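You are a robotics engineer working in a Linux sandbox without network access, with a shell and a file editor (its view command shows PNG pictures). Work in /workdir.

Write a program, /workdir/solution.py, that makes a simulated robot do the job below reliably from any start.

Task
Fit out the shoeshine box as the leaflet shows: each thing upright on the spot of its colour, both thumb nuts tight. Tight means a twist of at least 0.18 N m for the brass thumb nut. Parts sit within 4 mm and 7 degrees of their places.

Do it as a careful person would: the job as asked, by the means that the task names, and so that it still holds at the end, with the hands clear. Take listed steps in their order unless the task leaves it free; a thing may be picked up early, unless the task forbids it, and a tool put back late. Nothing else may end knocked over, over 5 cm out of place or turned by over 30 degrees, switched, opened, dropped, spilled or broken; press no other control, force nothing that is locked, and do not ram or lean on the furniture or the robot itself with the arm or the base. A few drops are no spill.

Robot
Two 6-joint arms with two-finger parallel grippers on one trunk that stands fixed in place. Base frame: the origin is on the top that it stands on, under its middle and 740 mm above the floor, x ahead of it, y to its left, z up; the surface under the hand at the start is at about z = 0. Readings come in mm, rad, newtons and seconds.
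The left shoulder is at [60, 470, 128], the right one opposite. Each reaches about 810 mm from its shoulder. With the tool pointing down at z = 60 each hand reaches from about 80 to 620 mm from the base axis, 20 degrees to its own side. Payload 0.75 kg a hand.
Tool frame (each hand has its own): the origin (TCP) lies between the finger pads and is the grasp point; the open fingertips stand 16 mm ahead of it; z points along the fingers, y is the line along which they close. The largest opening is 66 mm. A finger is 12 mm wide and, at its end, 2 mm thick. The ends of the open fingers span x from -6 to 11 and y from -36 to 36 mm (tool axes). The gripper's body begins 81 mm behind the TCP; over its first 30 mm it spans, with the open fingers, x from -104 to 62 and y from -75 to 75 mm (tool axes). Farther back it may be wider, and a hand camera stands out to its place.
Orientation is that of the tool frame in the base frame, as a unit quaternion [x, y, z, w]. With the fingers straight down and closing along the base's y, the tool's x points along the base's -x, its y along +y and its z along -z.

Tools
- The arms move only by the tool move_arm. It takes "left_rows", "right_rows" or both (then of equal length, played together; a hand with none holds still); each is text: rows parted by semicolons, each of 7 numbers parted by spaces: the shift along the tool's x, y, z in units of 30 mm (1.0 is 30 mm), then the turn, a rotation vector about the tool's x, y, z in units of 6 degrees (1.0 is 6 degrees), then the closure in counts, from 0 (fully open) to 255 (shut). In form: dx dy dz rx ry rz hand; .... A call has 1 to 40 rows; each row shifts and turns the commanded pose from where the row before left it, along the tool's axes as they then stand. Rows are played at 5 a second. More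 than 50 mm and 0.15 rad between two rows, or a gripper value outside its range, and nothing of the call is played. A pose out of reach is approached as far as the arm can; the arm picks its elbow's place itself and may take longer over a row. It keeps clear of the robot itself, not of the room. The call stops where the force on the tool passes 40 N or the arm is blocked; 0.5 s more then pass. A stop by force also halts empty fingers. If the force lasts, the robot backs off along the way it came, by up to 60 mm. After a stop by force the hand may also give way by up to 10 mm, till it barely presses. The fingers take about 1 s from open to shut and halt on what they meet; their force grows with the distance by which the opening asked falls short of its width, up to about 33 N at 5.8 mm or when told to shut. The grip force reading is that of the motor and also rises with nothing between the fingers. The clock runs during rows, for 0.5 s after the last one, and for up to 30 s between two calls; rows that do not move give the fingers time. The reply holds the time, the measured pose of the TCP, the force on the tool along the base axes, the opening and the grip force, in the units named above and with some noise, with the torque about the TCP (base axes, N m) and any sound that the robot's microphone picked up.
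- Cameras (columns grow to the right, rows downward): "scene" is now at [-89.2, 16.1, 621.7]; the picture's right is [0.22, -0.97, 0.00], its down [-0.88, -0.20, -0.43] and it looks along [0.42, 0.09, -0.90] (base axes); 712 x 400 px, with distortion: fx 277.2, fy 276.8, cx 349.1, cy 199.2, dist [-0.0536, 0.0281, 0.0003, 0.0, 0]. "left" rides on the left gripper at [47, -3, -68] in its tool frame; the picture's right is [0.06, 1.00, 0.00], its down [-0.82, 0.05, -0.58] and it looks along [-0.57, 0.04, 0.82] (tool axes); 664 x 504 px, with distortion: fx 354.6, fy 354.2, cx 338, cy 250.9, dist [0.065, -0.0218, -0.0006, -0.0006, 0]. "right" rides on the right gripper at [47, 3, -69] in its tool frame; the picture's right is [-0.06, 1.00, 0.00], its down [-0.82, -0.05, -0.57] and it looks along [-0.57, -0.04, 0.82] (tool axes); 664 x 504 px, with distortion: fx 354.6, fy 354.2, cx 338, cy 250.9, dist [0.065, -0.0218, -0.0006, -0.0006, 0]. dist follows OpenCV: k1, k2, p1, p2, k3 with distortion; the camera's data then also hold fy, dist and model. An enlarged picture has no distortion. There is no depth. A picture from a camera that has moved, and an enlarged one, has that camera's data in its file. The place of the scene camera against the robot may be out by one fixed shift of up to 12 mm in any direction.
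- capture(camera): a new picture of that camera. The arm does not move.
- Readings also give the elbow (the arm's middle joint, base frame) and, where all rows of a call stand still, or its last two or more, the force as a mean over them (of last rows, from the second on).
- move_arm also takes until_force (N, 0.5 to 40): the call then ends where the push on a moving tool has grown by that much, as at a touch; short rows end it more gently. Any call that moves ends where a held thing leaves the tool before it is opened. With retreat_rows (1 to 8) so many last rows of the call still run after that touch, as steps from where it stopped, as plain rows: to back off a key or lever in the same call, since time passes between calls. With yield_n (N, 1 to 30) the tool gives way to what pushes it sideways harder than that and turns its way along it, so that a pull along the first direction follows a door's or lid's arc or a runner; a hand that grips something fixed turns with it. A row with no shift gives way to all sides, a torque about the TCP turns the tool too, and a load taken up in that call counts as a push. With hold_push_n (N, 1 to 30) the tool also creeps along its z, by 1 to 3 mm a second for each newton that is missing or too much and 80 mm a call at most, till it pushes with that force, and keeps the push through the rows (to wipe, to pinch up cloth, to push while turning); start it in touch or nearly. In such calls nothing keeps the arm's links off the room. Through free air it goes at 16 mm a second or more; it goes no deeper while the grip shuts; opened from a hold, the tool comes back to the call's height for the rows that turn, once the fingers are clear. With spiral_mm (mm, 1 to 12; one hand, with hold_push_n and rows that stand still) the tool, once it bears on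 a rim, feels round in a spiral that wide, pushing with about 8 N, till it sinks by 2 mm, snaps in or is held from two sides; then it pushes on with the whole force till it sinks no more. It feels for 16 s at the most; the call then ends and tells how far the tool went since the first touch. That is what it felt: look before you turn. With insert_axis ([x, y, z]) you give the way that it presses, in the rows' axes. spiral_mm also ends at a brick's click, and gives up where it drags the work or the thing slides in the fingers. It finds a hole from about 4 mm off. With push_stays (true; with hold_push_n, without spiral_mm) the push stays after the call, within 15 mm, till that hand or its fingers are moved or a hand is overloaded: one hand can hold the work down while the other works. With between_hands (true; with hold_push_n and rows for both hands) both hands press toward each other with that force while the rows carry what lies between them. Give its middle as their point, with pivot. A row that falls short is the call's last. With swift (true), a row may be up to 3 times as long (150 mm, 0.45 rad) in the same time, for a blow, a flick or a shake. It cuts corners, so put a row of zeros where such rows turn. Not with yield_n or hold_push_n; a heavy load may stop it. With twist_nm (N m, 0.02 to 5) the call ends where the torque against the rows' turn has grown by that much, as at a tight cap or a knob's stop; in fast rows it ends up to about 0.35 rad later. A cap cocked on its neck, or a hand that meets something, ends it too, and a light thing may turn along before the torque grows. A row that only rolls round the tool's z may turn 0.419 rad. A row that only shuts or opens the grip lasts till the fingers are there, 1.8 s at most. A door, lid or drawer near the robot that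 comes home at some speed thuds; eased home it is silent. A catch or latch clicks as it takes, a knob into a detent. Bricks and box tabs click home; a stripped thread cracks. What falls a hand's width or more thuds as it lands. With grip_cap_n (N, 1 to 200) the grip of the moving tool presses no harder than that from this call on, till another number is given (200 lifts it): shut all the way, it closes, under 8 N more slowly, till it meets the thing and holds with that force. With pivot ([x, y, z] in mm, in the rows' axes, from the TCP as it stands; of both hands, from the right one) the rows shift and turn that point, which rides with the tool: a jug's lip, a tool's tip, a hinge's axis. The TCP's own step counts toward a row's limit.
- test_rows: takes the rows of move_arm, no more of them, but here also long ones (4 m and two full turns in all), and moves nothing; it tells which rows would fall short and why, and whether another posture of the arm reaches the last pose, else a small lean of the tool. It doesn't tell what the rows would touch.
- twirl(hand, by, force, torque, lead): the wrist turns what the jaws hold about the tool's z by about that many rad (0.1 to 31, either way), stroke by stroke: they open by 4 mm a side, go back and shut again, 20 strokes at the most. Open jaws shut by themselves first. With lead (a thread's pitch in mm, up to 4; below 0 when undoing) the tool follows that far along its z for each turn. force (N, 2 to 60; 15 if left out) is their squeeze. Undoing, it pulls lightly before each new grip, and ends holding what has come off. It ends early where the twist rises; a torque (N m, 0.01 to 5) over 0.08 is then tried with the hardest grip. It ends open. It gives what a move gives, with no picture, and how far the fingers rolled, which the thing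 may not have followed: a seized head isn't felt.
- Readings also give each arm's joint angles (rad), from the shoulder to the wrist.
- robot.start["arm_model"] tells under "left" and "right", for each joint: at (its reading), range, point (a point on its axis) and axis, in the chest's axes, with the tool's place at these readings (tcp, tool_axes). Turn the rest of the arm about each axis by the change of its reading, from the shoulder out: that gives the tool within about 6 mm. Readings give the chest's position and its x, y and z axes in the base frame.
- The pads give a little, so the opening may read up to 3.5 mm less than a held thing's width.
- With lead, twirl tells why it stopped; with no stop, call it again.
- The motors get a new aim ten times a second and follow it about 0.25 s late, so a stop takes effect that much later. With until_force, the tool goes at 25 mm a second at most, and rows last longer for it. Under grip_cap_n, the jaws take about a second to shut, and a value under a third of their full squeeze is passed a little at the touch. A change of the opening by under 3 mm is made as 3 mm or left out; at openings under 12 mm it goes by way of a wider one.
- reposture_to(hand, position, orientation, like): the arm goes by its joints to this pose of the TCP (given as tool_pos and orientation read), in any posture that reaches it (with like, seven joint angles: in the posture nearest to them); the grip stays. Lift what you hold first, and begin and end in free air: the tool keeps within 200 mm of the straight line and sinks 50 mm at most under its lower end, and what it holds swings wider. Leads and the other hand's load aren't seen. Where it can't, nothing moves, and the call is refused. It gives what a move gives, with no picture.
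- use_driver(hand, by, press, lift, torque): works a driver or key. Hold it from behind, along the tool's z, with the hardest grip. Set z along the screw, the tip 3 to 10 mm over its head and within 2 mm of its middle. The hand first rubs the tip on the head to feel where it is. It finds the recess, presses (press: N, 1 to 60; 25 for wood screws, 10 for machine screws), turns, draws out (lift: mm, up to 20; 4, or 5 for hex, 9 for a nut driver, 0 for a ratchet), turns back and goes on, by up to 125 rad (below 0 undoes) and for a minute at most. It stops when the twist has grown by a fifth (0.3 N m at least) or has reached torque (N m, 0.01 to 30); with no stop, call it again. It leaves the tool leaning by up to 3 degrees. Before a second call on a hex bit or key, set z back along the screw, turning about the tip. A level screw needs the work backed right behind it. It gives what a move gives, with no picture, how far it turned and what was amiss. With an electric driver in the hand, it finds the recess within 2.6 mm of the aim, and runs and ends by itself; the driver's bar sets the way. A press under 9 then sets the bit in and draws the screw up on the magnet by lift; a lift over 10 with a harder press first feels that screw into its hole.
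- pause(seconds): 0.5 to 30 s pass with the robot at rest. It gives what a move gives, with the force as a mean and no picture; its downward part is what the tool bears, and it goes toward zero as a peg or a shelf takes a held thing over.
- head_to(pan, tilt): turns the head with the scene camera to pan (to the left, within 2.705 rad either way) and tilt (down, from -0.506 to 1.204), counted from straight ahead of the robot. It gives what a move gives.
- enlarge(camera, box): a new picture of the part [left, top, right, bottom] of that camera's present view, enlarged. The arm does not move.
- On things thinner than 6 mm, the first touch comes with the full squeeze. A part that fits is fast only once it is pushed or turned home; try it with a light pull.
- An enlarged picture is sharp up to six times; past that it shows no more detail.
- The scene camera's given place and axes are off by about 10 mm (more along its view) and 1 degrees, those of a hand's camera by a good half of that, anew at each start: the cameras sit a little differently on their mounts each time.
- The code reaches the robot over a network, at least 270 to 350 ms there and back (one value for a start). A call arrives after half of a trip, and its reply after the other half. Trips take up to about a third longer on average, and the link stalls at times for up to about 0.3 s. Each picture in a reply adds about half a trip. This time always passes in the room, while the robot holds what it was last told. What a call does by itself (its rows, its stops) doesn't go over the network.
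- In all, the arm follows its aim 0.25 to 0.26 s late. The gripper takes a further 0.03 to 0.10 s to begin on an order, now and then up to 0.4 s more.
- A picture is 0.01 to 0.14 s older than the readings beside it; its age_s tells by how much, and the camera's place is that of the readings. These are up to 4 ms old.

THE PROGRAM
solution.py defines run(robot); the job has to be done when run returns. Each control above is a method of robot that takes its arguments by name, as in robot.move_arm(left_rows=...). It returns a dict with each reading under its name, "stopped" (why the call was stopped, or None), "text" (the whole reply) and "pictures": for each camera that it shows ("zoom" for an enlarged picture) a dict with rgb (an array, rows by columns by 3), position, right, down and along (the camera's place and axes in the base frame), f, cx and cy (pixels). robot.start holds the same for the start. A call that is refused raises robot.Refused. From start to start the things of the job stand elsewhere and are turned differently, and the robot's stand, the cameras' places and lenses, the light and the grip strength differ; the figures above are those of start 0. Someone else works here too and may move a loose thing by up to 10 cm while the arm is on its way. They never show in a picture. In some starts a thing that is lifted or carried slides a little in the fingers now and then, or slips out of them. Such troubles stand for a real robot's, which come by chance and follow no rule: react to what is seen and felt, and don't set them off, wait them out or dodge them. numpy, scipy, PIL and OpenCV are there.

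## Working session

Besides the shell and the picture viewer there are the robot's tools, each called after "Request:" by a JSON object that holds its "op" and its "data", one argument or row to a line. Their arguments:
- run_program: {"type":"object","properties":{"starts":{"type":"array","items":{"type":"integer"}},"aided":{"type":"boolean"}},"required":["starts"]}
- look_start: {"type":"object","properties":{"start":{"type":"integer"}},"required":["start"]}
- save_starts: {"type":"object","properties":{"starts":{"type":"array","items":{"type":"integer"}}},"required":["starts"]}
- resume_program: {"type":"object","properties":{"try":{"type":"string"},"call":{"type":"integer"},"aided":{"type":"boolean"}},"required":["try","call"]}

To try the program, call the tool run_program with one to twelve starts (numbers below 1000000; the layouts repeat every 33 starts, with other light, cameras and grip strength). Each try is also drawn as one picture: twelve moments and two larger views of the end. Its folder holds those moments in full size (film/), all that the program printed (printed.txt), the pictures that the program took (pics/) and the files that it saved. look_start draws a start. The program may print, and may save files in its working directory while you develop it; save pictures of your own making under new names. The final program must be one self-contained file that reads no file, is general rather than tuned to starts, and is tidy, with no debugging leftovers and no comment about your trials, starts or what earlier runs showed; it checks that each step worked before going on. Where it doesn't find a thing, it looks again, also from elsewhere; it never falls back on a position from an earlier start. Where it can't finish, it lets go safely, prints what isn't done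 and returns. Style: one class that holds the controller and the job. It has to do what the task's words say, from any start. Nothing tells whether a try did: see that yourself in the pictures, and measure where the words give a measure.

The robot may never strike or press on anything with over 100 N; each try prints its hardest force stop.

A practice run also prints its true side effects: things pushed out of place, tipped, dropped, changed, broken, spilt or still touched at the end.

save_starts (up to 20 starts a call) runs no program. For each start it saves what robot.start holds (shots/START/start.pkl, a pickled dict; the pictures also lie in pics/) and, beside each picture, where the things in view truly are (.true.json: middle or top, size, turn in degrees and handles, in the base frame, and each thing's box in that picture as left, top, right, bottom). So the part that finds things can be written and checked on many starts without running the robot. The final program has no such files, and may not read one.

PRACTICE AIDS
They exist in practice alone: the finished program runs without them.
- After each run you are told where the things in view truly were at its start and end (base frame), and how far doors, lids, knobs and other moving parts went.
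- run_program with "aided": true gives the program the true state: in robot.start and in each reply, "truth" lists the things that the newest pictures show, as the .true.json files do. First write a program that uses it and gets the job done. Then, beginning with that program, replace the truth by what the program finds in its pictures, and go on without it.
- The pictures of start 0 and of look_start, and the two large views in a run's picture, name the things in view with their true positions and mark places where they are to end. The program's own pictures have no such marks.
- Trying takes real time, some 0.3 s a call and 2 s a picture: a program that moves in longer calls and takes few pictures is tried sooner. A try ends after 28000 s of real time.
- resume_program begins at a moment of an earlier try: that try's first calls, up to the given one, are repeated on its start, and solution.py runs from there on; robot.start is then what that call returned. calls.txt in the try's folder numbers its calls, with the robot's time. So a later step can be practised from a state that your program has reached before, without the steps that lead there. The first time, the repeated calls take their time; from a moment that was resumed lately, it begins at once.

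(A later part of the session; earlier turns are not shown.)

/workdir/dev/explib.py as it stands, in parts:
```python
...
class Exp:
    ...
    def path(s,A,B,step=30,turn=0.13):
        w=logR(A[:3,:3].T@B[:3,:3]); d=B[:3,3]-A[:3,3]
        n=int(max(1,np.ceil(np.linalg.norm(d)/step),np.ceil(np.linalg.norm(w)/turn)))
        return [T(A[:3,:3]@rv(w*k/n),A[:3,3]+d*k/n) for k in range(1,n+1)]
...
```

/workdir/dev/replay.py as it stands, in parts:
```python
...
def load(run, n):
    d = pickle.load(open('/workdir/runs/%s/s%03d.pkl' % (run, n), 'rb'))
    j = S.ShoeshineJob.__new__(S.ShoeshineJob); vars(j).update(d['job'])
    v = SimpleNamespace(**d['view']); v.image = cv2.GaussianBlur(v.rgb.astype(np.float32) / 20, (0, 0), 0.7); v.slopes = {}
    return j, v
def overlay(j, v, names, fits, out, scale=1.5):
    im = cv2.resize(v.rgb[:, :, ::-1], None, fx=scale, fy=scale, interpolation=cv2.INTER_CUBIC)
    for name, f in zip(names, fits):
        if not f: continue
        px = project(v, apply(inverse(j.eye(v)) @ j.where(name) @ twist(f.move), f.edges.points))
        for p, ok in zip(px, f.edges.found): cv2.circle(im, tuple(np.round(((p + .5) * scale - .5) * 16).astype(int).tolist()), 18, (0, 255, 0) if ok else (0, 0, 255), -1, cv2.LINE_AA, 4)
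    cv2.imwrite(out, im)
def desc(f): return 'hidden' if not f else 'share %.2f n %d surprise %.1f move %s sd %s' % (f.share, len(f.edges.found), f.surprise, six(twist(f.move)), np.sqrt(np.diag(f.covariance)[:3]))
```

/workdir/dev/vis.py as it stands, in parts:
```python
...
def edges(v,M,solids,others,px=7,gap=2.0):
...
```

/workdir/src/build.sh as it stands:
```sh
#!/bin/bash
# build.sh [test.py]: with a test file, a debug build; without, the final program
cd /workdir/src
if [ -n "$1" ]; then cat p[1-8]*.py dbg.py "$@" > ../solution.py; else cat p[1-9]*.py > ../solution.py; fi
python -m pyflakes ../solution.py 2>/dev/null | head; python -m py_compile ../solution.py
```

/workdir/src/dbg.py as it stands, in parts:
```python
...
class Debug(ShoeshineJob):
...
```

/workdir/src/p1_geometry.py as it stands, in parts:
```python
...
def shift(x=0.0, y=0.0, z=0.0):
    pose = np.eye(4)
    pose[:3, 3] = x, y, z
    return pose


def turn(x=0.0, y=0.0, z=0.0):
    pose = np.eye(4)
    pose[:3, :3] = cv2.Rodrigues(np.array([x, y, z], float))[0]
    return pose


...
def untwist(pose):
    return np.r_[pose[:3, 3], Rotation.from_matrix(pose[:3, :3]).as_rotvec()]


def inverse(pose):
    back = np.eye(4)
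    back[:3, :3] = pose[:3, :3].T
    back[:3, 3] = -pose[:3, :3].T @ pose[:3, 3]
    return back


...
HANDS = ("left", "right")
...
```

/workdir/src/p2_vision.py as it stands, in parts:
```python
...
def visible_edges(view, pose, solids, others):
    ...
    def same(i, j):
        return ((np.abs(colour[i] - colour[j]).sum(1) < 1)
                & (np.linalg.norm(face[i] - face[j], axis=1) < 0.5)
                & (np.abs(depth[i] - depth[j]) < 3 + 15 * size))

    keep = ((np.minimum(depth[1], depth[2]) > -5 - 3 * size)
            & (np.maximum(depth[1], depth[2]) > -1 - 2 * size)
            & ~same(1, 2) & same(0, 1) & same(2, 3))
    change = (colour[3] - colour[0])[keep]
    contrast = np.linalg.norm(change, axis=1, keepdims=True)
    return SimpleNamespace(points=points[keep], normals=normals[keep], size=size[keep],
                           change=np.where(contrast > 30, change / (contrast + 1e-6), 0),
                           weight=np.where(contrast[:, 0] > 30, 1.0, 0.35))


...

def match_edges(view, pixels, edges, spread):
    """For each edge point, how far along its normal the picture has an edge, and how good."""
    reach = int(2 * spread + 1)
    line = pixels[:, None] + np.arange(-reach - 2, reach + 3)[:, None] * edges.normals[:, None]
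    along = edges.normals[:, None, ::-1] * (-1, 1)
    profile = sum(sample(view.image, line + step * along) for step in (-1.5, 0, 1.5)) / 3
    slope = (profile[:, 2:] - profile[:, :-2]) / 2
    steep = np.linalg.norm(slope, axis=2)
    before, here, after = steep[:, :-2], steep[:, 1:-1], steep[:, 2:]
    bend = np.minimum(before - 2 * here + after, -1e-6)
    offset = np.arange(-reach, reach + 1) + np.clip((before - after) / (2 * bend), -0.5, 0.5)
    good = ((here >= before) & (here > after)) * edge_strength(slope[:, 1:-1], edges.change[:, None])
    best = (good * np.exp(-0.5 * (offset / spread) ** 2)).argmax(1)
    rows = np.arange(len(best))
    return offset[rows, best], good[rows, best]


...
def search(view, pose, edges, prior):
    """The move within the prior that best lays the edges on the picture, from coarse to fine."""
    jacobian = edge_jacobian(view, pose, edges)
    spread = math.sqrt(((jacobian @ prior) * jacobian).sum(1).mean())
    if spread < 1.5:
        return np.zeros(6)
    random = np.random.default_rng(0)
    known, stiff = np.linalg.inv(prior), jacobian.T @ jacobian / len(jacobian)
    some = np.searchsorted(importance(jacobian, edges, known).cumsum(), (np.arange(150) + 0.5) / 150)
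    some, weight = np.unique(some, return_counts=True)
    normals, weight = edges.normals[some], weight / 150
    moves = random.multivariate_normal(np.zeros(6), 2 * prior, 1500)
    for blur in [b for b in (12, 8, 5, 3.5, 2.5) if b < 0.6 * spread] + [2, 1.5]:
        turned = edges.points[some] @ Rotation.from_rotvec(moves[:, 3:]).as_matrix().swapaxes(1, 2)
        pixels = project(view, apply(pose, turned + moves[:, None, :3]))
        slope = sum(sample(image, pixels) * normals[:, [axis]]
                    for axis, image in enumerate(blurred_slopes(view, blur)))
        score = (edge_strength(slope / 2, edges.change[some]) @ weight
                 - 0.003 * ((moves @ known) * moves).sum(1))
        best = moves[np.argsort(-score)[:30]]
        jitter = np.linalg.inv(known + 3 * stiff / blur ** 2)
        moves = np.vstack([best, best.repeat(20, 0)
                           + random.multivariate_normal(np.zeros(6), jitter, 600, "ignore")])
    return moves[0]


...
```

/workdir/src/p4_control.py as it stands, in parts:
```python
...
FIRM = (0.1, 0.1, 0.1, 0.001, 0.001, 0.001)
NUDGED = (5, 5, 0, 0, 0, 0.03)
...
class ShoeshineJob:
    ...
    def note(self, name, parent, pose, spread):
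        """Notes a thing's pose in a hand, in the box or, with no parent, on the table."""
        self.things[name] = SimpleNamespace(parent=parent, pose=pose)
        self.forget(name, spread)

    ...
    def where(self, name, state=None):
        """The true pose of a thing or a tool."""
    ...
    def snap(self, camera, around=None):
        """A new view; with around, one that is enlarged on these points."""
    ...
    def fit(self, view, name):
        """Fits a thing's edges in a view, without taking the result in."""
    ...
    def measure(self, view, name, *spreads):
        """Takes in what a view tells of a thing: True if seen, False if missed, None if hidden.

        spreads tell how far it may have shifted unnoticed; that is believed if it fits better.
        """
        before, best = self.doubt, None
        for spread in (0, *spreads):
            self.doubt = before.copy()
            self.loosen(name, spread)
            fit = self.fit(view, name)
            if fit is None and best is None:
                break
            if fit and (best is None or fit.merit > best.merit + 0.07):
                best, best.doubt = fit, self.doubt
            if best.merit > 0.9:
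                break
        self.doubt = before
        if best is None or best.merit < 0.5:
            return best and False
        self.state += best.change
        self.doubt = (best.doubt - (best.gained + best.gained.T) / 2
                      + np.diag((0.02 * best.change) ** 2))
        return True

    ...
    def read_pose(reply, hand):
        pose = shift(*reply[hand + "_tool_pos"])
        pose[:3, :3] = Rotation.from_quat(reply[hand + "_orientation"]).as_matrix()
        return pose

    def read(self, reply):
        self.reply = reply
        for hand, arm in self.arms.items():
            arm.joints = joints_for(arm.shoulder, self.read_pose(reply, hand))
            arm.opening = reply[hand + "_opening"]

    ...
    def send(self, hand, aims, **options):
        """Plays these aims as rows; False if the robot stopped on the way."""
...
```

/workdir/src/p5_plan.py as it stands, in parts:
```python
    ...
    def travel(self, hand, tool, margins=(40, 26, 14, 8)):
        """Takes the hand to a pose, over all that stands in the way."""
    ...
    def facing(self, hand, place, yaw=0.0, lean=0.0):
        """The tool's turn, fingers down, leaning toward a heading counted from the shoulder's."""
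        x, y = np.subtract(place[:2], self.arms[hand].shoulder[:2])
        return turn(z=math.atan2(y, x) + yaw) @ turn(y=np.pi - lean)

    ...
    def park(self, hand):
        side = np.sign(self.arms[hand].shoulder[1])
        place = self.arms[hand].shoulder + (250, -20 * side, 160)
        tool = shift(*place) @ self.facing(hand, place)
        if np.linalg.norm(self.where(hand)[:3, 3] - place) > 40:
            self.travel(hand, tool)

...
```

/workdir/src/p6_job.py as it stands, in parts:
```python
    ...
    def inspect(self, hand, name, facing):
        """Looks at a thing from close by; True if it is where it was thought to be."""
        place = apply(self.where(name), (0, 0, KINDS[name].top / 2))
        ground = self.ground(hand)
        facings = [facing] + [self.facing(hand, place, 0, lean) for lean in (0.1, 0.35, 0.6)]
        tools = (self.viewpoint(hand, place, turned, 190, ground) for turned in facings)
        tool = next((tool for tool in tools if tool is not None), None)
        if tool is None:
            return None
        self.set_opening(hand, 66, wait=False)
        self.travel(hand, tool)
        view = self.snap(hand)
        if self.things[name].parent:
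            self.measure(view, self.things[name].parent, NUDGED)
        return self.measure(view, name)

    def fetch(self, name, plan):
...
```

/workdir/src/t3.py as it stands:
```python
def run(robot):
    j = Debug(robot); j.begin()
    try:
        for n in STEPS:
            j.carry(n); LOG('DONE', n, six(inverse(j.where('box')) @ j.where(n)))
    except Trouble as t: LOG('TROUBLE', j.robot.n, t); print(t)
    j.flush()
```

View /workdir/tmp/g.png

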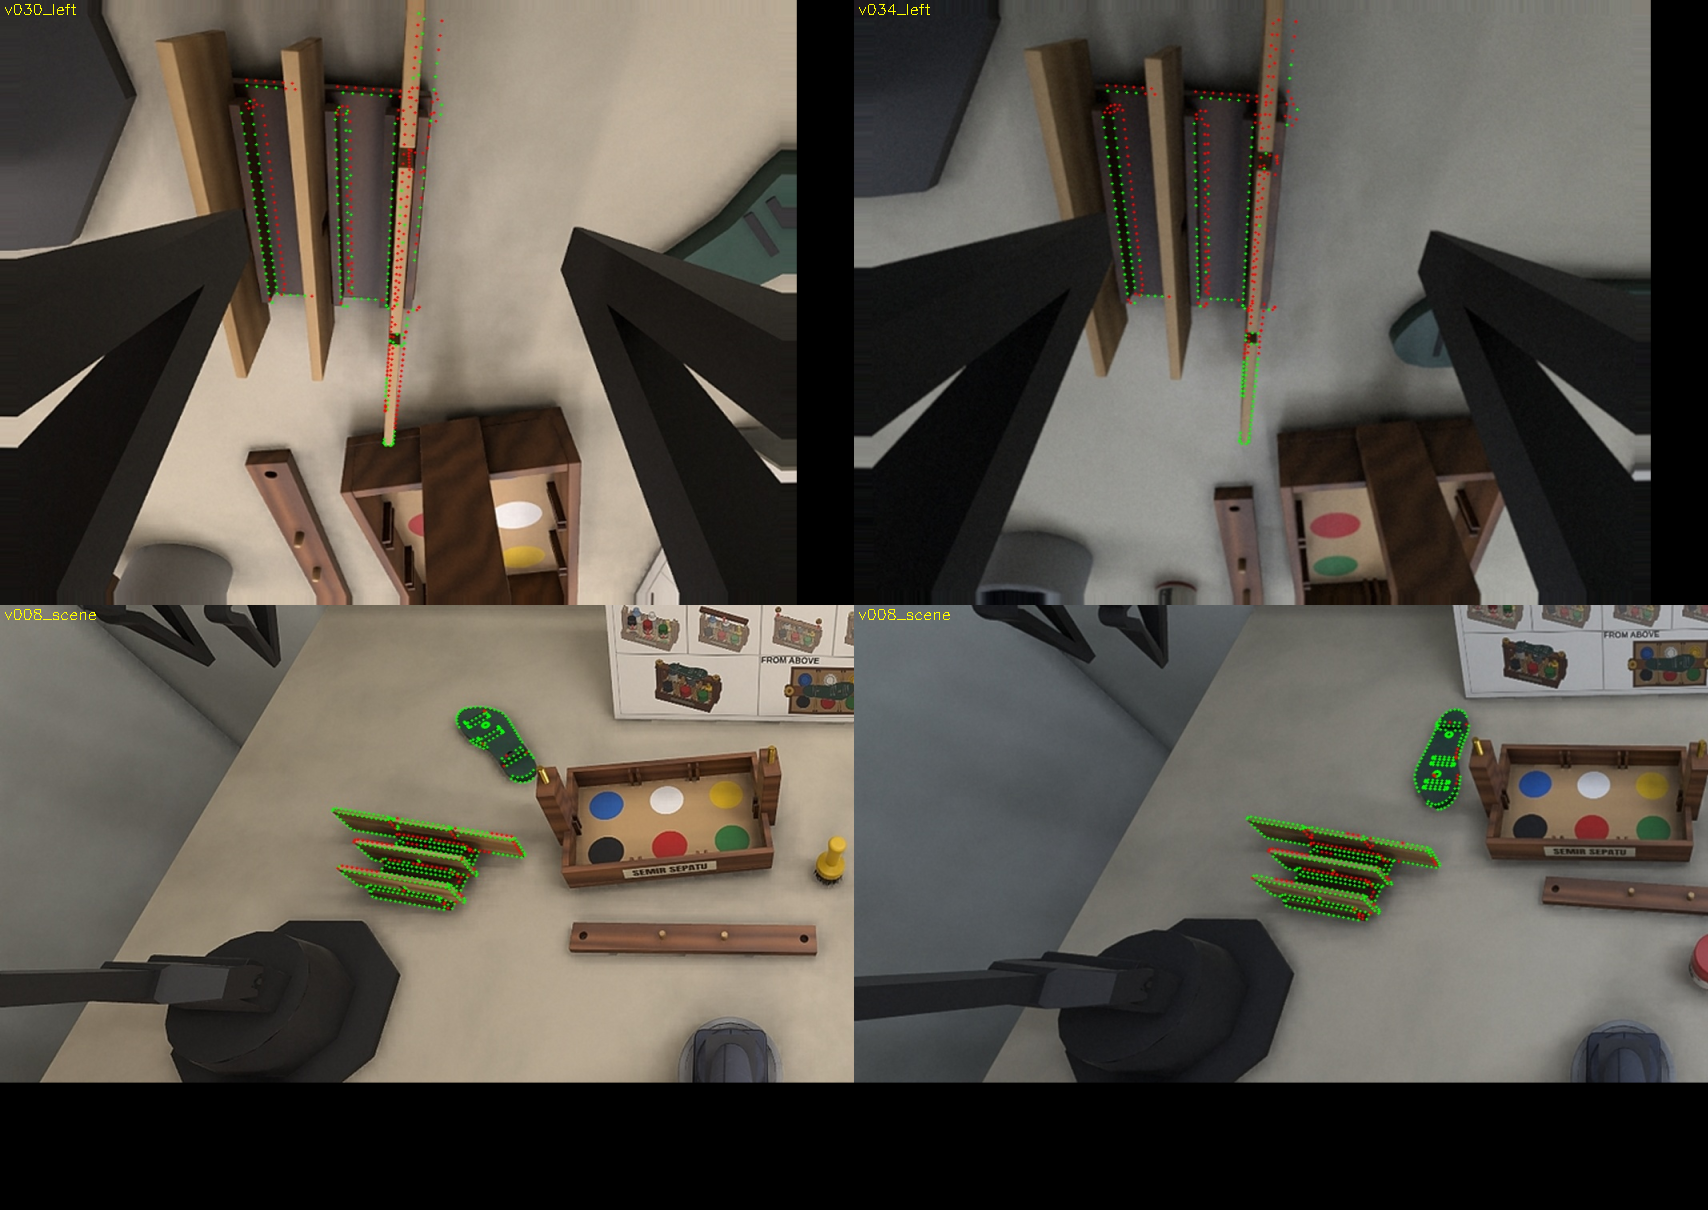

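```bash
cd /workdir; python - <<'EOF'
p='src/p2_vision.py'; s=open(p).read()
old=s[s.index("    change = (colour[3] - colour[0])[keep]"):s.index("def match_edges")]
new='''    before, after = colour[0, keep], colour[3, keep]
    changes = np.array([1.25 * after + 20 - 0.8 * before, 0.8 * after - 1.25 * before - 20])
    return SimpleNamespace(points=points[keep], normals=normals[keep], size=size[keep],
                           changes=changes / np.linalg.norm(changes, axis=2, keepdims=True),
                           weight=np.where(np.linalg.norm(after - before, axis=1) > 30, 1, 0.35))


def edge_strength(slope, changes):
    """0 to 1: how well a colour slope across an edge agrees with it, whichever side is lit."""
    steep = np.linalg.norm(slope, axis=-1) + 1e-6
    agree = np.maximum((slope * changes[0]).sum(-1), (slope * changes[1]).sum(-1)) / steep
    return np.clip(0.1 + agree, 0, 1) * steep ** 2 / (steep ** 2 + 0.05)


'''
s=s.replace(old,new)
s=s.replace('''    good = ((here >= before) & (here > after)) * edge_strength(slope[:, 1:-1], edges.change[:, None])
''','''    good = edge_strength(slope[:, 1:-1], edges.changes[:, :, None]) * (here >= before) * (here > after)
''')
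s=s.replace("edges.change[some]","edges.changes[:, some]")
open(p,'w').write(s)
p='src/p6_job.py'; s=open(p).read()
s=s.replace('''        view = self.snap(hand)
        if self.things[name].parent:
            self.measure(view, self.things[name].parent, NUDGED)
        return self.measure(view, name)
''','''        return self.measure(self.snap(hand), name)
''')
open(p,'w').write(s)
EOF
src/build.sh t3.py
cat > tmp/r1.py <<'EOF'
import sys; sys.path.insert(0, '/workdir/dev')
from replay import *
name = 'long divider'
for k, (run, n, name) in enumerate([('016_start21', 34, name), ('016_start0', 30, name), ('016_start0', 30, 'holder'), ('016_start21', 34, 'holder'), ('016_start21', 34, 'short divider 2'), ('015_start0', 40, name), ('015_start0', 51, name), ('015_start0', 44, name), ('016_start0', 10, 'box'), ('016_start0', 6, 'white bottle')]):
    j, v = load(run, n)
    f = j.fit(v, name); print(run, n, name, desc(f)); overlay(j, v, [name], [f], 'tmp/o%d.jpg' % k)
EOF
python tmp/r1.py
```

```text
016_start21 34 long divider share 0.93 n 77 surprise 1.6 move [0.9 -1.6 0.6 | 0.0 -0.1 0.2] sd [0.29 0.18 0.39]
016_start0 30 long divider share 1.00 n 113 surprise 1.8 move [1.2 -1.5 0.6 | -0.0 -0.1 0.2] sd [0.3  0.22 0.4 ]
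016_start0 30 holder share 0.76 n 268 surprise 1.7 move [1.8 -1.9 0.5 | -0.1 0.1 -0.0] sd [0.2  0.1  0.29]
016_start21 34 holder share 0.77 n 263 surprise 1.3 move [1.2 -1.8 0.5 | -0.1 0.0 0.0] sd [0.21 0.1  0.31]
016_start21 34 short divider 2 share 0.96 n 107 surprise 1.7 move [0.9 -2.0 0.5 | -0.5 -0.1 -0.1] sd [0.18 0.11 0.37]
015_start0 40 long divider share 0.98 n 122 surprise 1.7 move [-0.6 -1.1 0.4 | -0.1 0.2 0.2] sd [0.42 0.27 0.34]
015_start0 51 long divider share 0.91 n 183 surprise 1.1 move [-0.2 -0.0 -0.1 | -0.0 -0.0 0.0] sd [0.17 0.11 0.16]
015_start0 44 long divider share 0.99 n 236 surprise 2.3 move [0.8 -0.0 -0.5 | -0.1 -1.2 0.0] sd [0.07 0.19 0.22]
016_start0 10 box share 0.93 n 696 surprise 1.5 move [-6.4 0.3 -8.3 | -1.9 0.3 -1.9] sd [0.23 0.19 0.3 ]
016_start0 6 white bottle share 0.81 n 67 surprise 0.7 move [2.5 1.4 -0.1 | -0.0 0.1 0.3] sd [0.93 0.4  1.05]
```

```bash
cd /workdir; sed -i 's/best.merit < 0.5:/best.merit < 0.6:/' src/p4_control.py; src/build.sh t3.py
```

```text
(no output)
```

Request:
{"op": "run_program", "data": {
  "starts": [0,21],
  "aided": true
}}

```text
start 0: the program ran to its end; ended at 178 s after 85 calls; force stops 0; side effects: shine long is still touched; shine base is still touched; picture: runs/017_start0/film.png
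truly, at the start (base frame, mm): shoeshine box middle [297.0, 81.0, 74.0], turned -83.0 degrees; long divider middle [266.0, 369.0, 34.0], turned -100.0 degrees; short divider middle [197.0, 380.0, 34.0], turned -100.0 degrees; short divider middle [231.0, 374.0, 34.0], turned -100.0 degrees; blue cleaner bottle middle [386.0, -298.0, 48.0], turned 89.0 degrees; white whitener bottle middle [352.0, -358.0, 48.0], turned -14.0 degrees; yellow dauber brush middle [231.0, -120.0, 39.0], turned 125.0 degrees; black cream jar middle [139.0, -281.0, 28.0], turned -74.0 degrees; red cream jar middle [179.0, -206.0, 28.0], turned 151.0 degrees; green cream jar middle [271.0, -255.0, 28.0], turned 126.0 degrees; bridge bar middle [144.0, 42.0, 12.0], turned -90.0 degrees; green footrest middle [433.0, 331.0, 11.0], turned 42.0 degrees; brass thumb nut middle [255.0, -382.0, 8.0], turned -102.0 degrees; brass thumb nut middle [495.0, -344.0, 8.0], turned 14.0 degrees; leaflet middle [573.0, -40.0, 133.0], turned -91.0 degrees; wooden divider holder middle [231.0, 374.0, 13.0], turned -100.0 degrees
truly, at the end (base frame, mm): shoeshine box middle [297.0, 76.0, 80.0], turned -83.0 degrees; long divider middle [298.0, 76.0, 74.0], turned -83.0 degrees; short divider middle [192.0, 382.0, 34.0], turned -100.0 degrees; short divider middle [226.0, 376.0, 34.0], turned -99.0 degrees; blue cleaner bottle middle [386.0, -298.0, 48.0], turned 89.0 degrees; white whitener bottle middle [352.0, -358.0, 48.0], turned -14.0 degrees; yellow dauber brush middle [231.0, -120.0, 39.0], turned 125.0 degrees; black cream jar middle [139.0, -281.0, 28.0], turned -74.0 degrees; red cream jar middle [179.0, -206.0, 28.0], turned 151.0 degrees; green cream jar middle [271.0, -255.0, 28.0],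 turned 126.0 degrees; bridge bar middle [144.0, 42.0, 12.0], turned -90.0 degrees; green footrest middle [433.0, 331.0, 11.0], turned 42.0 degrees; brass thumb nut middle [255.0, -382.0, 8.0], turned -102.0 degrees; brass thumb nut middle [495.0, -344.0, 8.0], turned 14.0 degrees; leaflet middle [573.0, -40.0, 133.0], turned -91.0 degrees; wooden divider holder middle [226.0, 376.0, 13.0], turned -100.0 degrees
the long divider does not go in

start 21: the program ran to its end; ended at 157 s after 70 calls; force stops 0; side effects: shine long is still touched; picture: runs/017_start21/film.png
truly, at the start (base frame, mm): shoeshine box middle [323.0, 42.0, 74.0], turned -90.0 degrees; long divider middle [252.0, 341.0, 34.0], turned -100.0 degrees; short divider middle [183.0, 352.0, 34.0], turned -100.0 degrees; short divider middle [217.0, 346.0, 34.0], turned -100.0 degrees; blue cleaner bottle middle [481.0, -284.0, 48.0], turned 153.0 degrees; white whitener bottle middle [364.0, -334.0, 48.0], turned 134.0 degrees; yellow dauber brush middle [398.0, -144.0, 39.0], turned -45.0 degrees; black cream jar middle [215.0, -356.0, 28.0], turned 101.0 degrees; red cream jar middle [114.0, -96.0, 28.0], turned -167.0 degrees; green cream jar middle [299.0, -171.0, 28.0], turned -65.0 degrees; bridge bar middle [197.0, -44.0, 12.0], turned -93.0 degrees; green footrest middle [408.0, 255.0, 11.0], turned 177.0 degrees; brass thumb nut middle [194.0, -294.0, 8.0], turned 5.0 degrees; brass thumb nut middle [487.0, -350.0, 8.0], turned 132.0 degrees; leaflet middle [626.0, 36.0, 133.0], turned -88.0 degrees; wooden divider holder middle [217.0, 346.0, 13.0], turned -100.0 degrees
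truly, at the end (base frame, mm): shoeshine box middle [323.0, 42.0, 74.0], turned -90.0 degrees; long divider middle [323.0, 40.0, 74.0], turned -90.0 degrees; short divider middle [179.0, 353.0, 34.0], turned -99.0 degrees; short divider middle [213.0, 348.0, 34.0], turned -99.0 degrees; blue cleaner bottle middle [481.0, -284.0, 48.0], turned 153.0 degrees; white whitener bottle middle [364.0, -334.0, 48.0], turned 134.0 degrees; yellow dauber brush middle [398.0, -144.0, 39.0], turned -45.0 degrees; black cream jar middle [215.0, -356.0, 28.0], turned 101.0 degrees; red cream jar middle [114.0, -96.0, 28.0], turned -167.0 degrees; green cream jar middle [299.0, -171.0, 28.0], turned -65.0 degrees; bridge bar middle [197.0, -44.0, 12.0], turned -93.0 degrees; green footrest middle [408.0, 255.0, 11.0], turned 177.0 degrees; brass thumb nut middle [194.0, -294.0, 8.0], turned 5.0 degrees; brass thumb nut middle [487.0, -350.0, 8.0], turned 132.0 degrees; leaflet middle [626.0, 36.0, 133.0], turned -88.0 degrees; wooden divider holder middle [213.0, 348.0, 13.0], turned -99.0 degrees
the long divider has turned in the fingers
```

```bash
cd /workdir; for r in 017_start0 017_start21; do sed -n '/PLAN/,$p' runs/$r/log.txt | grep -v "sees box" | cut -c1-230; done
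```

```text
== 28 PLAN long divider left cost 0.3 direct True grasp [-11.4 0.0 38.8 | 0.0 180.0 -0.0]
   30 left sees long divider: True  1.00 n115 s1.8 [1.0 -0.6 0.7 | -0.0 -0.1 0.2]  OFF -1.8 -1.1 0.1 yaw 0.7
   32 left sees long divider: True  0.95 n119 s1.1   OFF -1.9 -1.1 0.1 yaw 0.6
  33 settle True 2.6/3.0(3) 0.9/0.2(2)
  38 lower True 0.9/37.2(2) 0.6/25.7(3) 0.7/13.2(4) 0.8/5.8(3) 0.7/2.3(2) 0.3/0.8(2) f [0.6, -1.4, 1.9]
  38 settle True 0.3/0.8(2)
  39 opening 0.0 -> 3.9 force 32.9
   41 left sees long divider: True  0.98 n135 s0.8   OFF -1.7 -0.1 0.2 yaw -0.3
  in hand [-15.0 0.2 22.9 | 0.3 -0.4 -0.2] opening 3.9
   43 left sees long divider: True  0.97 n108 s1.4   OFF -0.2 -0.1 0.5 yaw -0.3
  in hand [-15.0 0.2 22.9 | -0.2 -0.4 -0.1] opening 3.9
   44 scene sees long divider: True  0.97 n225 s3.4 [0.9 0.4 -0.3 | 0.3 -0.3 0.0]  OFF -0.0 -0.5 0.6 yaw -0.4
  46 settle True 2.2/-0.0(2) 2.6/-1.0(-2) 1.4/-1.0(-4)
  51 lower True 1.4/39.7(-4) 2.5/31.7(2) 1.8/17.9(2) 1.2/5.2(2) 0.3/2.8(2) 0.7/-0.5(2) f [0.9, -1.0, 2.4]
   52 left sees long divider: True  0.99 n173 s0.6   OFF 0.2 -0.2 0.1 yaw -0.0
  in hand [-15.2 0.0 23.3 | -0.4 -0.1 -0.2] opening 3.9
   53 scene sees long divider: True  1.00 n241 s1.2   OFF 0.1 -0.3 0.1 yaw -0.0
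  62 settle True 0.8/0.2(2) 2.1/-0.1(2) 1.4/-0.5(-0) 1.3/-0.6(0) 1.2/-0.6(-1) 2.4/-0.8(-2) 3.1/-0.8(0) 1.0/-0.6(-1) 1.0/-0.5(-0) 0.5/-0.6(-1)
  70 lower True 0.5/80.4(-1) 0.8/71.7(4) 0.8/61.2(4) 1.3/55.1(16) 2.9/35.3(4) 1.1/22.1(1) 1.2/9.1(2) 1.0/3.4(2) 0.9/-0.2(3) f [0.1, -0.1, 2.9]
   71 left sees long divider: True  0.51 n182 s0.5  // 0.50 n131 s2.5 [0.4 -0.1 4.4 | -0.1 -4.2 -0.0] // 0.79 n120 s3.1 [9.5 -0.1 7.3 | -0.2 -22.2 0.0]  OFF -0.8 -0.3 -0.7 yaw -0.2
  in hand [-16.9 0.0 24.2 | -0.3 22.1 -0.1] opening 3.9
   72 scene sees long divider: True  0.96 n214 s1.6 [-0.4 0.3 0.2 | 0.4 0.8 -0.0]  OFF -0.7 -0.1 -0.1 yaw -0.2
  84 settle False 17.0/5.1(3) 3.2/3.8(4) 2.9/4.0(8) 2.8/4.1(11) 2.9/3.8(16) 3.0/3.8(11) 3.0/3.8(11) 3.2/3.6(12) 3.6/4.2(12) 3.6/4.1(14) 3.6/4.1(15) 3.5/3.6(15)
  85 lower False 3.5/38.5(15) 4.2/36.6(21) f [-2.4, 1.0, 21.1]
TROUBLE 85 the long divider does not go in
== 32 PLAN long divider left cost 0.3 direct True grasp [-11.4 0.0 38.8 | 0.0 180.0 -0.0]
   34 left sees long divider: True  0.96 n116 s2.5 [1.0 -0.3 0.4 | 1.3 -0.1 0.0]  OFF -0.8 -0.9 0.1 yaw 0.3
   36 left sees long divider: True  0.90 n86 s1.4   OFF -0.7 -0.8 0.1 yaw 0.3
  37 settle True 2.0/2.1(2) 1.0/-0.1(2)
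  42 lower True 1.0/36.9(2) 0.4/25.8(2) 0.4/13.9(2) 1.2/5.8(2) 0.3/2.0(2) 1.2/0.3(3) f [0.3, 0.5, 3.2]
  42 settle True 1.2/0.3(3)
  43 opening 0.0 -> 3.8 force 32.6
   45 left sees long divider: True  0.93 n242 s2.8 [0.3 -1.9 -0.8 | -0.2 -0.7 0.1]  OFF -0.7 -1.0 -0.0 yaw -0.4
  in hand [-15.4 -0.1 23.2 | -0.1 0.9 -0.0] opening 3.8
   47 left sees long divider: True  0.93 n221 s1.1   OFF 0.6 0.2 -1.1 yaw -0.1
  in hand [-15.6 -0.1 23.5 | -0.0 1.2 -0.1] opening 3.8
   48 scene sees long divider: True  0.99 n234 s3.9 [-0.8 0.1 1.1 | 0.2 1.0 0.0]  OFF 0.3 -0.3 0.1 yaw -0.0
  50 settle True 2.4/0.0(2) 1.5/-2.8(3) 0.9/-1.6(2)
  53 lower True 0.9/28.6(2) 1.0/16.6(2) 1.2/6.1(2) 1.1/1.8(2) f [5.9, -8.1, 1.8]
   54 left sees long divider: True  0.82 n234 s1.0  // 0.84 n234 s0.9 [1.1 -0.1 -1.1 | -0.3 -1.0 -0.0] // 0.86 n233 s0.3 [1.3 -0.1 -1.2 | -0.3 -1.2 -0.1]  OFF 0.0 -0.0 -0.3 yaw 0.2
  in hand [-14.9 0.1 22.5 | -0.1 0.3 -0.1] opening 3.8
   55 scene sees long divider: True  0.96 n267 s2.6 [-0.0 0.1 0.4 | 0.2 0.1 -0.0]  OFF 0.0 -0.0 0.1 yaw 0.2
  61 settle True 1.1/3.2(2) 0.9/3.5(2) 1.2/2.7(2) 1.1/2.6(1) 1.3/2.6(0) 1.3/2.5(1) 0.7/0.7(-3)
  69 lower True 0.7/81.7(-3) 2.0/74.2(3) 1.1/59.0(2) 1.2/49.0(3) 1.3/36.9(2) 1.3/24.1(1) 1.4/10.6(2) 0.9/2.2(3) 0.5/0.2(3) f [-0.1, 0.4, 3.0]
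   70 left sees long divider: False  0.46 n239 s1.4  // 0.63 n75 s3.9 [-0.4 0.6 2.0 | 0.1 -4.5 1.8] // 0.61 n207 s2.9 [14.6 0.0 4.8 | -0.9 -15.5 -0.0]  OFF -0.5 1.0 -5.8 yaw -0.2
TROUBLE 70 the long divider has turned in the fingers
```

```bash
cd /workdir; cat src/t1.py src/t2.py; for r in runs/0{08,09,10,11,12,13}*; do echo $r $(ls $r | grep -v "^v[0-9]\|^s[0-9]" | tr '\n' ' ') $(wc -l < $r/calls.txt); done
```

```text
def run(robot):
    j = Debug(robot); j.robot.truth = robot.start['truth']; j.from_truth()
    for h in HANDS: j.park(h, (26,))
    j.read(j.robot.head_to(pan=0.0, tilt=1.0)); j.overview = j.snap('scene'); j.from_truth()
    j.measure(j.overview, 'box')
    v = j.snap('scene', apply(j.where('box'), list(product((-136, 136), (-76, 76), (0, 147))))); j.measure(v, 'box')
    v = j.snap('scene')
    for n in KINDS:
        if n in j.things: j.measure(v, n)
    rng = np.random.default_rng(1)
    for h in HANDS:
        LOG(h, 'calibrated', j.calibrate(h), j.state[j.slot[h]] / ARM_DOUBT)
        for k in range(5):
            p = apply(j.where('box'), (rng.uniform(-100, 100), rng.uniform(-50, 50), rng.uniform(185, 200))) if k < 3 else j.arms[h].shoulder + (rng.uniform(150, 350), rng.uniform(-50, 50), 30)
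            for lean in (0, .2, .4, .6, .8):
                tool = shift(*p) @ j.facing(h, p, rng.uniform(-.6, .6), lean)
                if j.solve(h, shift(z=25) @ tool) is not None and j.solve(h, tool) is not None: break
            else: continue
            try:
                j.travel(h, shift(z=20) @ tool); j.settle(h, shift(z=20) @ tool, .3, .8)
                j.glide(h, shift(z=10) @ tool, 3); e = j.error(h, shift(z=10) @ tool); j.glide(h, tool, 3); LOG('descent %.1f/%.1f %.1f/%.1f' % (*e, *j.error(h, tool)), j.arms[h].joints, j.arms[h].sag * 1000)
                j.settle(h, shift(*rng.normal(0, 1, 3)) @ tool, .3, .8)
            except Trouble as t: LOG(t)
        j.park(h)
    j.flush()
def run(robot):
    j = Debug(robot); j.keep = False
    j.note('box', None, shift(330, 0, 0) @ turn(z=1.57), FIRM)
    j.park('left', (26,)); h = 'right'; arm = j.arms[h]; p = (340, 10, 200)
    tool = shift(*p) @ j.facing(h, p, 0, .15); j.travel(h, tool); out = []
    def seq(tag, calls, **k):
        rec = []
        for steps in calls:
            aims = []; a = arm.aim
            for d in steps: a = shift(*d) @ a; aims.append(a)
            j.send(h, aims, **k); qa = joints_for(arm.shoulder, arm.aim); e = j.read_pose(j.reply, h)[:3, 3] - arm.aim[:3, 3]
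            rec.append(np.r_[(arm.joints - qa) * 1000, apply(turn(z=-qa[0]), e), j.reply[h + '_contact_force'], j.reply['time']])
        out.append((tag, np.array(rec)))
    seq('zero', [[(0, 0, 0)]] * 10)
    seq('tiny', [[(0, 0, .05)], [(0, 0, -.05)]] * 5)
    seq('down.5', [[(0, 0, -.5)]] * 14)
    seq('down5x.1', [[(0, 0, -.1)] * 5] * 10)
    seq('down.5 force', [[(0, 0, -.5)]] * 10, until_force=20)
    seq('side.5', [[(.43, -.25, 0)]] * 14)
    seq('zero3', [[(0, 0, 0)] * 3] * 6)
    pickle.dump(out, open('h.pkl', 'wb')); LOG(j.reply['text'])
runs/008_start21 calls.txt film film.png pics printed.txt solution.py 92
runs/008_start5 calls.txt film film.png pics printed.txt solution.py 92
runs/009_start21 calls.txt film film.png id.pkl pics printed.txt solution.py 139
runs/009_start5 calls.txt film film.png id.pkl pics printed.txt solution.py 139
runs/010_start21 calls.txt film film.png log.pkl pics printed.txt solution.py 147
runs/011_start0 calls.txt film film.png log.txt pics printed.txt solution.py 227
runs/011_start21 calls.txt film film.png log.txt pics printed.txt solution.py 231
runs/012_start0 calls.txt film film.png h.pkl log.txt pics printed.txt solution.py 183
runs/013_start0 calls.txt film film.png h.pkl log.txt pics printed.txt solution.py 76
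```

```bash
cd /workdir; python - <<'EOF'
import pickle, numpy as np
np.set_printoptions(precision=1, suppress=True, linewidth=200)
for tag, rec in pickle.load(open('runs/013_start0/h.pkl','rb')):
    if tag in ('zero','down.5','side.5','zero3', 'down5x.1'): print(tag); print(rec[:, :12])
EOF
cat runs/013_start0/log.txt | tail -25
```

```text
zero
[[ 0.5 -0.2 -3.6 -4.   6.1  4.  -0.8 -0.5  1.1 -4.5 -8.3 -4.2]
 [ 0.5 -0.2 -3.6 -4.   6.1  4.  -0.8 -0.5  1.1 -4.8 -8.5 -2.3]
 [ 0.6  0.6 -5.5 -4.   7.1  4.1 -0.7 -0.5  1.2 -5.2 -7.8 -2.7]
 [ 0.7  1.3 -6.7 -4.   7.7  4.2 -0.6 -0.4  1.2 -4.7 -6.8 -2.5]
 [ 0.7  1.1 -6.  -4.   7.2  4.2 -0.6 -0.4  1.1 -4.  -7.5 -3.3]
 [ 0.8  1.8 -7.2 -4.   7.7  4.3 -0.5 -0.4  1.1 -4.3 -8.1 -2.8]
 [ 0.8  1.8 -7.2 -4.   7.7  4.3 -0.5 -0.4  1.1 -3.8 -6.  -3. ]
 [ 0.7  2.8 -9.  -4.   8.5  4.2 -0.4 -0.4  1.1 -3.2 -6.4 -1.9]
 [ 0.7  2.6 -8.3 -4.   8.   4.2 -0.4 -0.4  1.  -3.  -6.2 -1.7]
 [ 0.8  3.2 -9.5 -4.   8.6  4.3 -0.3 -0.4  1.  -2.4 -5.8 -1.7]]
down.5
[[  1.3   4.1 -11.3  -4.    9.6   3.1  -0.2  -0.1   1.1  -1.1  -2.7  -0.3]
 [  1.7   6.3  -9.8  -4.8   8.6   3.4  -0.    0.   -0.6   2.4   4.3   2.6]
 [  1.8   8.6 -18.7  -5.8  13.4   3.3   0.3  -0.1   0.8  -5.5  -7.7  -4. ]
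 [  1.3   6.8  -8.8  -4.7   7.    3.1   0.2  -0.2  -1.2   3.1   4.2   3. ]
 [  1.5  10.8 -17.3  -5.5  14.3   3.1   0.1  -0.2  -0.9   1.9   4.3   3.2]
 [  1.1  11.6 -15.4  -4.4  13.3   2.9   0.1  -0.2  -1.9   3.    5.7   3.4]
 [  1.5  10.6  -9.8  -4.5   8.7   3.3   0.2  -0.1  -3.    3.7   5.4   2.8]
 [  1.4  11.9 -12.8  -4.5  10.5   3.2   0.4  -0.1  -2.8   3.3   6.2   2.8]
 [  1.5  13.3 -17.1  -4.5  13.3   3.3   0.4  -0.   -2.3   2.8   5.    2.4]
 [  2.4  12.  -10.3  -7.3   7.1   3.8   0.7  -0.1  -3.6   3.8   6.1   3.5]
 [  2.4  13.9 -14.4  -7.3   9.3   3.8   0.9  -0.1  -3.4   3.4   4.8   2.3]
 [  2.6  14.2 -16.2  -7.3  10.8   4.    0.9  -0.   -3.    2.9   4.9   2.5]
 [  2.4  15.1 -19.3  -7.3  13.    3.8   0.9  -0.1  -2.6   2.6   5.1   2.2]
 [  2.5  16.8 -24.7  -7.3  16.7   3.9   1.   -0.1  -1.9   2.1   4.3   1.8]]
down5x.1
[[  2.2  15.1 -16.5  -7.3  10.2   3.7   1.1  -0.2  -3.4   3.3   4.3   2.2]
 [  2.2  15.7 -18.9  -7.3  12.    3.7   1.1  -0.2  -3.    2.8   4.7   1.4]
 [  2.2  15.6 -16.8  -6.3  11.8   3.8   0.9  -0.   -3.6   2.9   6.2   1.7]
 [  2.2  15.8 -17.9  -6.3  12.7   3.8   0.9  -0.   -3.4   2.9   5.2   2.5]
 [  2.1  16.6 -19.   -6.3  12.9   3.8   1.   -0.1  -3.5   4.    6.6   3.2]
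 [  2.   15.5 -16.   -6.3  11.1   3.7   0.9  -0.1  -3.8   3.3   6.4   3.5]
 [  1.7  17.5 -21.2  -5.2  15.9   3.5   0.8  -0.1  -3.4   2.9   5.2   2.1]
 [  1.7  17.5 -15.   -5.2   9.8   3.5   1.2  -0.1  -5.2   3.5   6.6   2.7]
 [  1.7  18.  -17.3  -5.2  11.5   3.5   1.2  -0.1  -4.8   4.1   6.6   2.3]
 [  1.7  18.2 -18.4  -5.2  12.4   3.5   1.2  -0.1  -4.6   3.5   6.6   2.3]]
side.5
[[  2.7  22.5 -23.4  -6.1  16.    4.6   1.4   0.3  -5.4   4.1   6.8   1.6]
 [  4.   19.7 -16.5  -7.3  10.1   5.8   1.4   0.8  -5.9   4.6   7.2   2.6]
 [  4.9  19.1 -15.5  -7.4   9.7   6.7   1.3   1.2  -5.9   3.7   7.2   1.4]
 [  5.8  19.1 -15.5  -7.6   9.7   7.6   1.3   1.7  -5.9   4.1   6.6   2.4]
 [  3.9  19.9 -13.4  -6.2   8.5   4.1   1.3   0.9  -7.    3.8   7.2   2. ]
 [  4.3  19.4 -12.6  -6.3   8.2   4.5   1.2   1.2  -7.    4.3   8.2   2.5]
 [  5.3  19.4 -12.5  -6.4   8.1   5.4   1.2   1.7  -7.    3.4   7.7   1.8]
 [  4.7  18.  -10.   -6.3   7.    4.8   1.    1.3  -7.    0.2   1.6  -0.1]
 [  4.2  18.4 -11.5  -8.1   9.    5.9   0.8   0.7  -6.8   1.    1.8  -0.2]
 [  5.1  18.6 -12.5  -8.3   9.8   6.8   0.8   1.2  -6.6   0.2   1.6   0.7]
 [  5.8  18.5 -12.6  -8.4  10.    7.5   0.8   1.6  -6.5   3.6   6.9   2.1]
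 [  4.7  18.7 -12.3  -8.2   9.5   6.4   0.9   1.   -6.7   0.1   1.1  -0.5]
 [  5.3  15.4  -6.8  -7.6   4.6   7.1   0.9   1.5  -6.5  -0.4   0.3  -1.3]
 [  3.4  19.1 -14.5  -5.4  12.    5.4   0.7   0.8  -6.3  -2.   -2.8  -2. ]]
zero3
[[  2.1  18.  -13.5  -3.5  11.1   4.2   0.7   0.5  -6.   -1.8  -3.   -0.9]
 [  2.2  17.2 -12.5  -4.5   9.2   4.3   0.9   0.3  -5.8  -2.   -2.4  -2. ]
 [  2.1  17.8 -14.2  -4.4  10.3   4.1   0.9   0.3  -5.6  -0.2   1.2  -0.4]
 [  2.1  18.  -15.2  -4.4  11.2   4.1   0.9   0.3  -5.4   0.3   1.7  -0.9]
 [  2.1  18.1 -15.8  -4.4  11.6   4.1   0.9   0.3  -5.3   0.4   1.1  -0.1]
 [  2.2  16.7 -14.6  -4.6  11.8   6.    0.7   0.3  -4.9   1.4   0.6   0.6]]
time: 102.2
left_tool_pos: [308.1, 452.4, 286.7]
left_orientation: [0.037, 0.999, -0.005, 0.0]
left_contact_force: [0.5, 0.3, 0.1]
left_mean force: [0.07, -0.1, 0.17]
left_moment: [-0.01, 0.01, -0.01]
left_opening: 66.0
left_grip_force: 0.0
left_joint angles: [0.063, -0.347, 0.0, 1.731, 0.01, 1.759, -0.009]
left_elbow: [14.0, 473.2, 430.0]
right_tool_pos: [344.7, 10.0, 176.3]
right_orientation: [-0.498, 0.864, 0.034, 0.06]
right_contact_force: [1.4, 0.6, 0.6]
right_mean force: [0.69, 1.07, -0.38]
right_moment: [-0.05, -0.05, 0.01]
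right_opening: 66.0
right_grip_force: 0.0
right_joint angles: [1.035, 0.681, 0.0, 0.723, 0.002, 1.602, -0.012]
right_elbow: [180.0, -268.0, 323.9]
right joints allow a turn about the tool's z of: [2.967, -2.967]
chest position: [0.1, -0.1, 128.0]
chest axes: [[1.0, 0.0, 0.0], [0.0, 1.0, 0.0], [0.0, 0.0, 1.0]]
head pan, tilt: [0.223, 1.129]
```

```bash
cd /workdir; cat > src/t2.py <<'EOF'
def run(robot):
    j = Debug(robot); j.keep = False
    j.note('box', None, shift(330, 0, 0) @ turn(z=1.57), FIRM); out = []
    for h, p, lean in (('left', (300, 80, 210), 0.0), ('right', (340, 10, 200), .2)):
        j.park(HANDS[h == 'left']); arm = j.arms[h]
        tool = shift(*p) @ j.facing(h, p, 0, lean); j.travel(h, tool)
        R = turn(z=arm.joints[0])[:3, :3]
        def seq(tag, calls, **k):
            rec = []
            for steps in calls:
                aims = []; a = arm.aim
                for d in steps: a = shift(*(R @ d[:3])) @ a @ turn(z=d[3] if len(d) > 3 else 0); aims.append(a)
                j.send(h, aims, **k); P = j.read_pose(j.reply, h)
                rec.append(np.r_[R.T @ (arm.aim[:3, 3] - p), R.T @ (P[:3, 3] - arm.aim[:3, 3]), 1000 * R.T @ untwist(P @ inverse(arm.aim))[3:], R.T @ j.reply[h + '_contact_force']])
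            out.append((h + ' ' + tag + ' elbow %.2f' % arm.joints[2], np.array(rec)))
        Z = (0, 0, 0)
        hop = lambda r, t: [(0, 0, 8), (r, t, 8), Z, (0, 0, -4), (0, 0, -4), (0, 0, -4), (0, 0, -4), Z]
        seq('hop same', [hop(0, 0)] * 5)
        seq('hop tang', [hop(0, .3)] * 8)
        seq('hop rad', [hop(.3, 0)] * 8)
        seq('down 2 in 2', [[(0, 0, -1), (0, 0, -1), Z]] * 8)
        seq('up', [[(0, 0, 16)], hop(0, 0)])
        seq('down 4 in 1', [[(0, 0, -4), Z]] * 5)
        seq('up', [[(0, 0, 20)], hop(0, 0)])
        seq('tang .25', [[(0, .25, 0), Z]] * 10)
        seq('tang .25 roll', [[(0, -.25, 0, .03), (0, 0, 0, -.03), Z]] * 10)
        seq('rad .25 roll', [[(-.25, 0, 0, .03), (0, 0, 0, -.03), Z]] * 10)
    pickle.dump(out, open('h.pkl', 'wb'))
EOF
src/build.sh t2.py
```

```text
(no output)
```

Request:
{"op": "run_program", "data": {
  "starts": [0]
}}

```text
start 0: the program ran to its end; ended at 265 s after 140 calls; force stops 0; side effects: none; picture: runs/018_start0/film.png
truly, at the start (base frame, mm): shoeshine box middle [297.0, 81.0, 74.0], turned -83.0 degrees; long divider middle [266.0, 369.0, 34.0], turned -100.0 degrees; short divider middle [197.0, 380.0, 34.0], turned -100.0 degrees; short divider middle [231.0, 374.0, 34.0], turned -100.0 degrees; blue cleaner bottle middle [386.0, -298.0, 48.0], turned 89.0 degrees; white whitener bottle middle [352.0, -358.0, 48.0], turned -14.0 degrees; yellow dauber brush middle [231.0, -120.0, 39.0], turned 125.0 degrees; black cream jar middle [139.0, -281.0, 28.0], turned -74.0 degrees; red cream jar middle [179.0, -206.0, 28.0], turned 151.0 degrees; green cream jar middle [271.0, -255.0, 28.0], turned 126.0 degrees; bridge bar middle [144.0, 42.0, 12.0], turned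 -90.0 degrees; green footrest middle [433.0, 331.0, 11.0], turned 42.0 degrees; brass thumb nut middle [255.0, -382.0, 8.0], turned -102.0 degrees; brass thumb nut middle [495.0, -344.0, 8.0], turned 14.0 degrees; leaflet middle [573.0, -40.0, 133.0], turned -91.0 degrees; wooden divider holder middle [231.0, 374.0, 13.0], turned -100.0 degrees
truly, at the end (base frame, mm): shoeshine box middle [297.0, 81.0, 74.0], turned -83.0 degrees; long divider middle [266.0, 369.0, 34.0], turned -100.0 degrees; short divider middle [197.0, 380.0, 34.0], turned -100.0 degrees; short divider middle [231.0, 374.0, 34.0], turned -100.0 degrees; blue cleaner bottle middle [386.0, -298.0, 48.0], turned 89.0 degrees; white whitener bottle middle [352.0, -358.0, 48.0], turned -14.0 degrees; yellow dauber brush middle [231.0, -120.0, 39.0], turned 125.0 degrees; black cream jar middle [139.0, -281.0, 28.0], turned -74.0 degrees; red cream jar middle [179.0, -206.0, 28.0], turned 151.0 degrees; green cream jar middle [271.0, -255.0, 28.0], turned 126.0 degrees; bridge bar middle [144.0, 42.0, 12.0], turned -90.0 degrees; green footrest middle [433.0, 331.0, 11.0], turned 42.0 degrees; brass thumb nut middle [255.0, -382.0, 8.0], turned -102.0 degrees; brass thumb nut middle [495.0, -344.0, 8.0], turned 14.0 degrees; leaflet middle [573.0, -40.0, 133.0], turned -91.0 degrees; wooden divider holder middle [231.0, 374.0, 13.0], turned -100.0 degrees
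```

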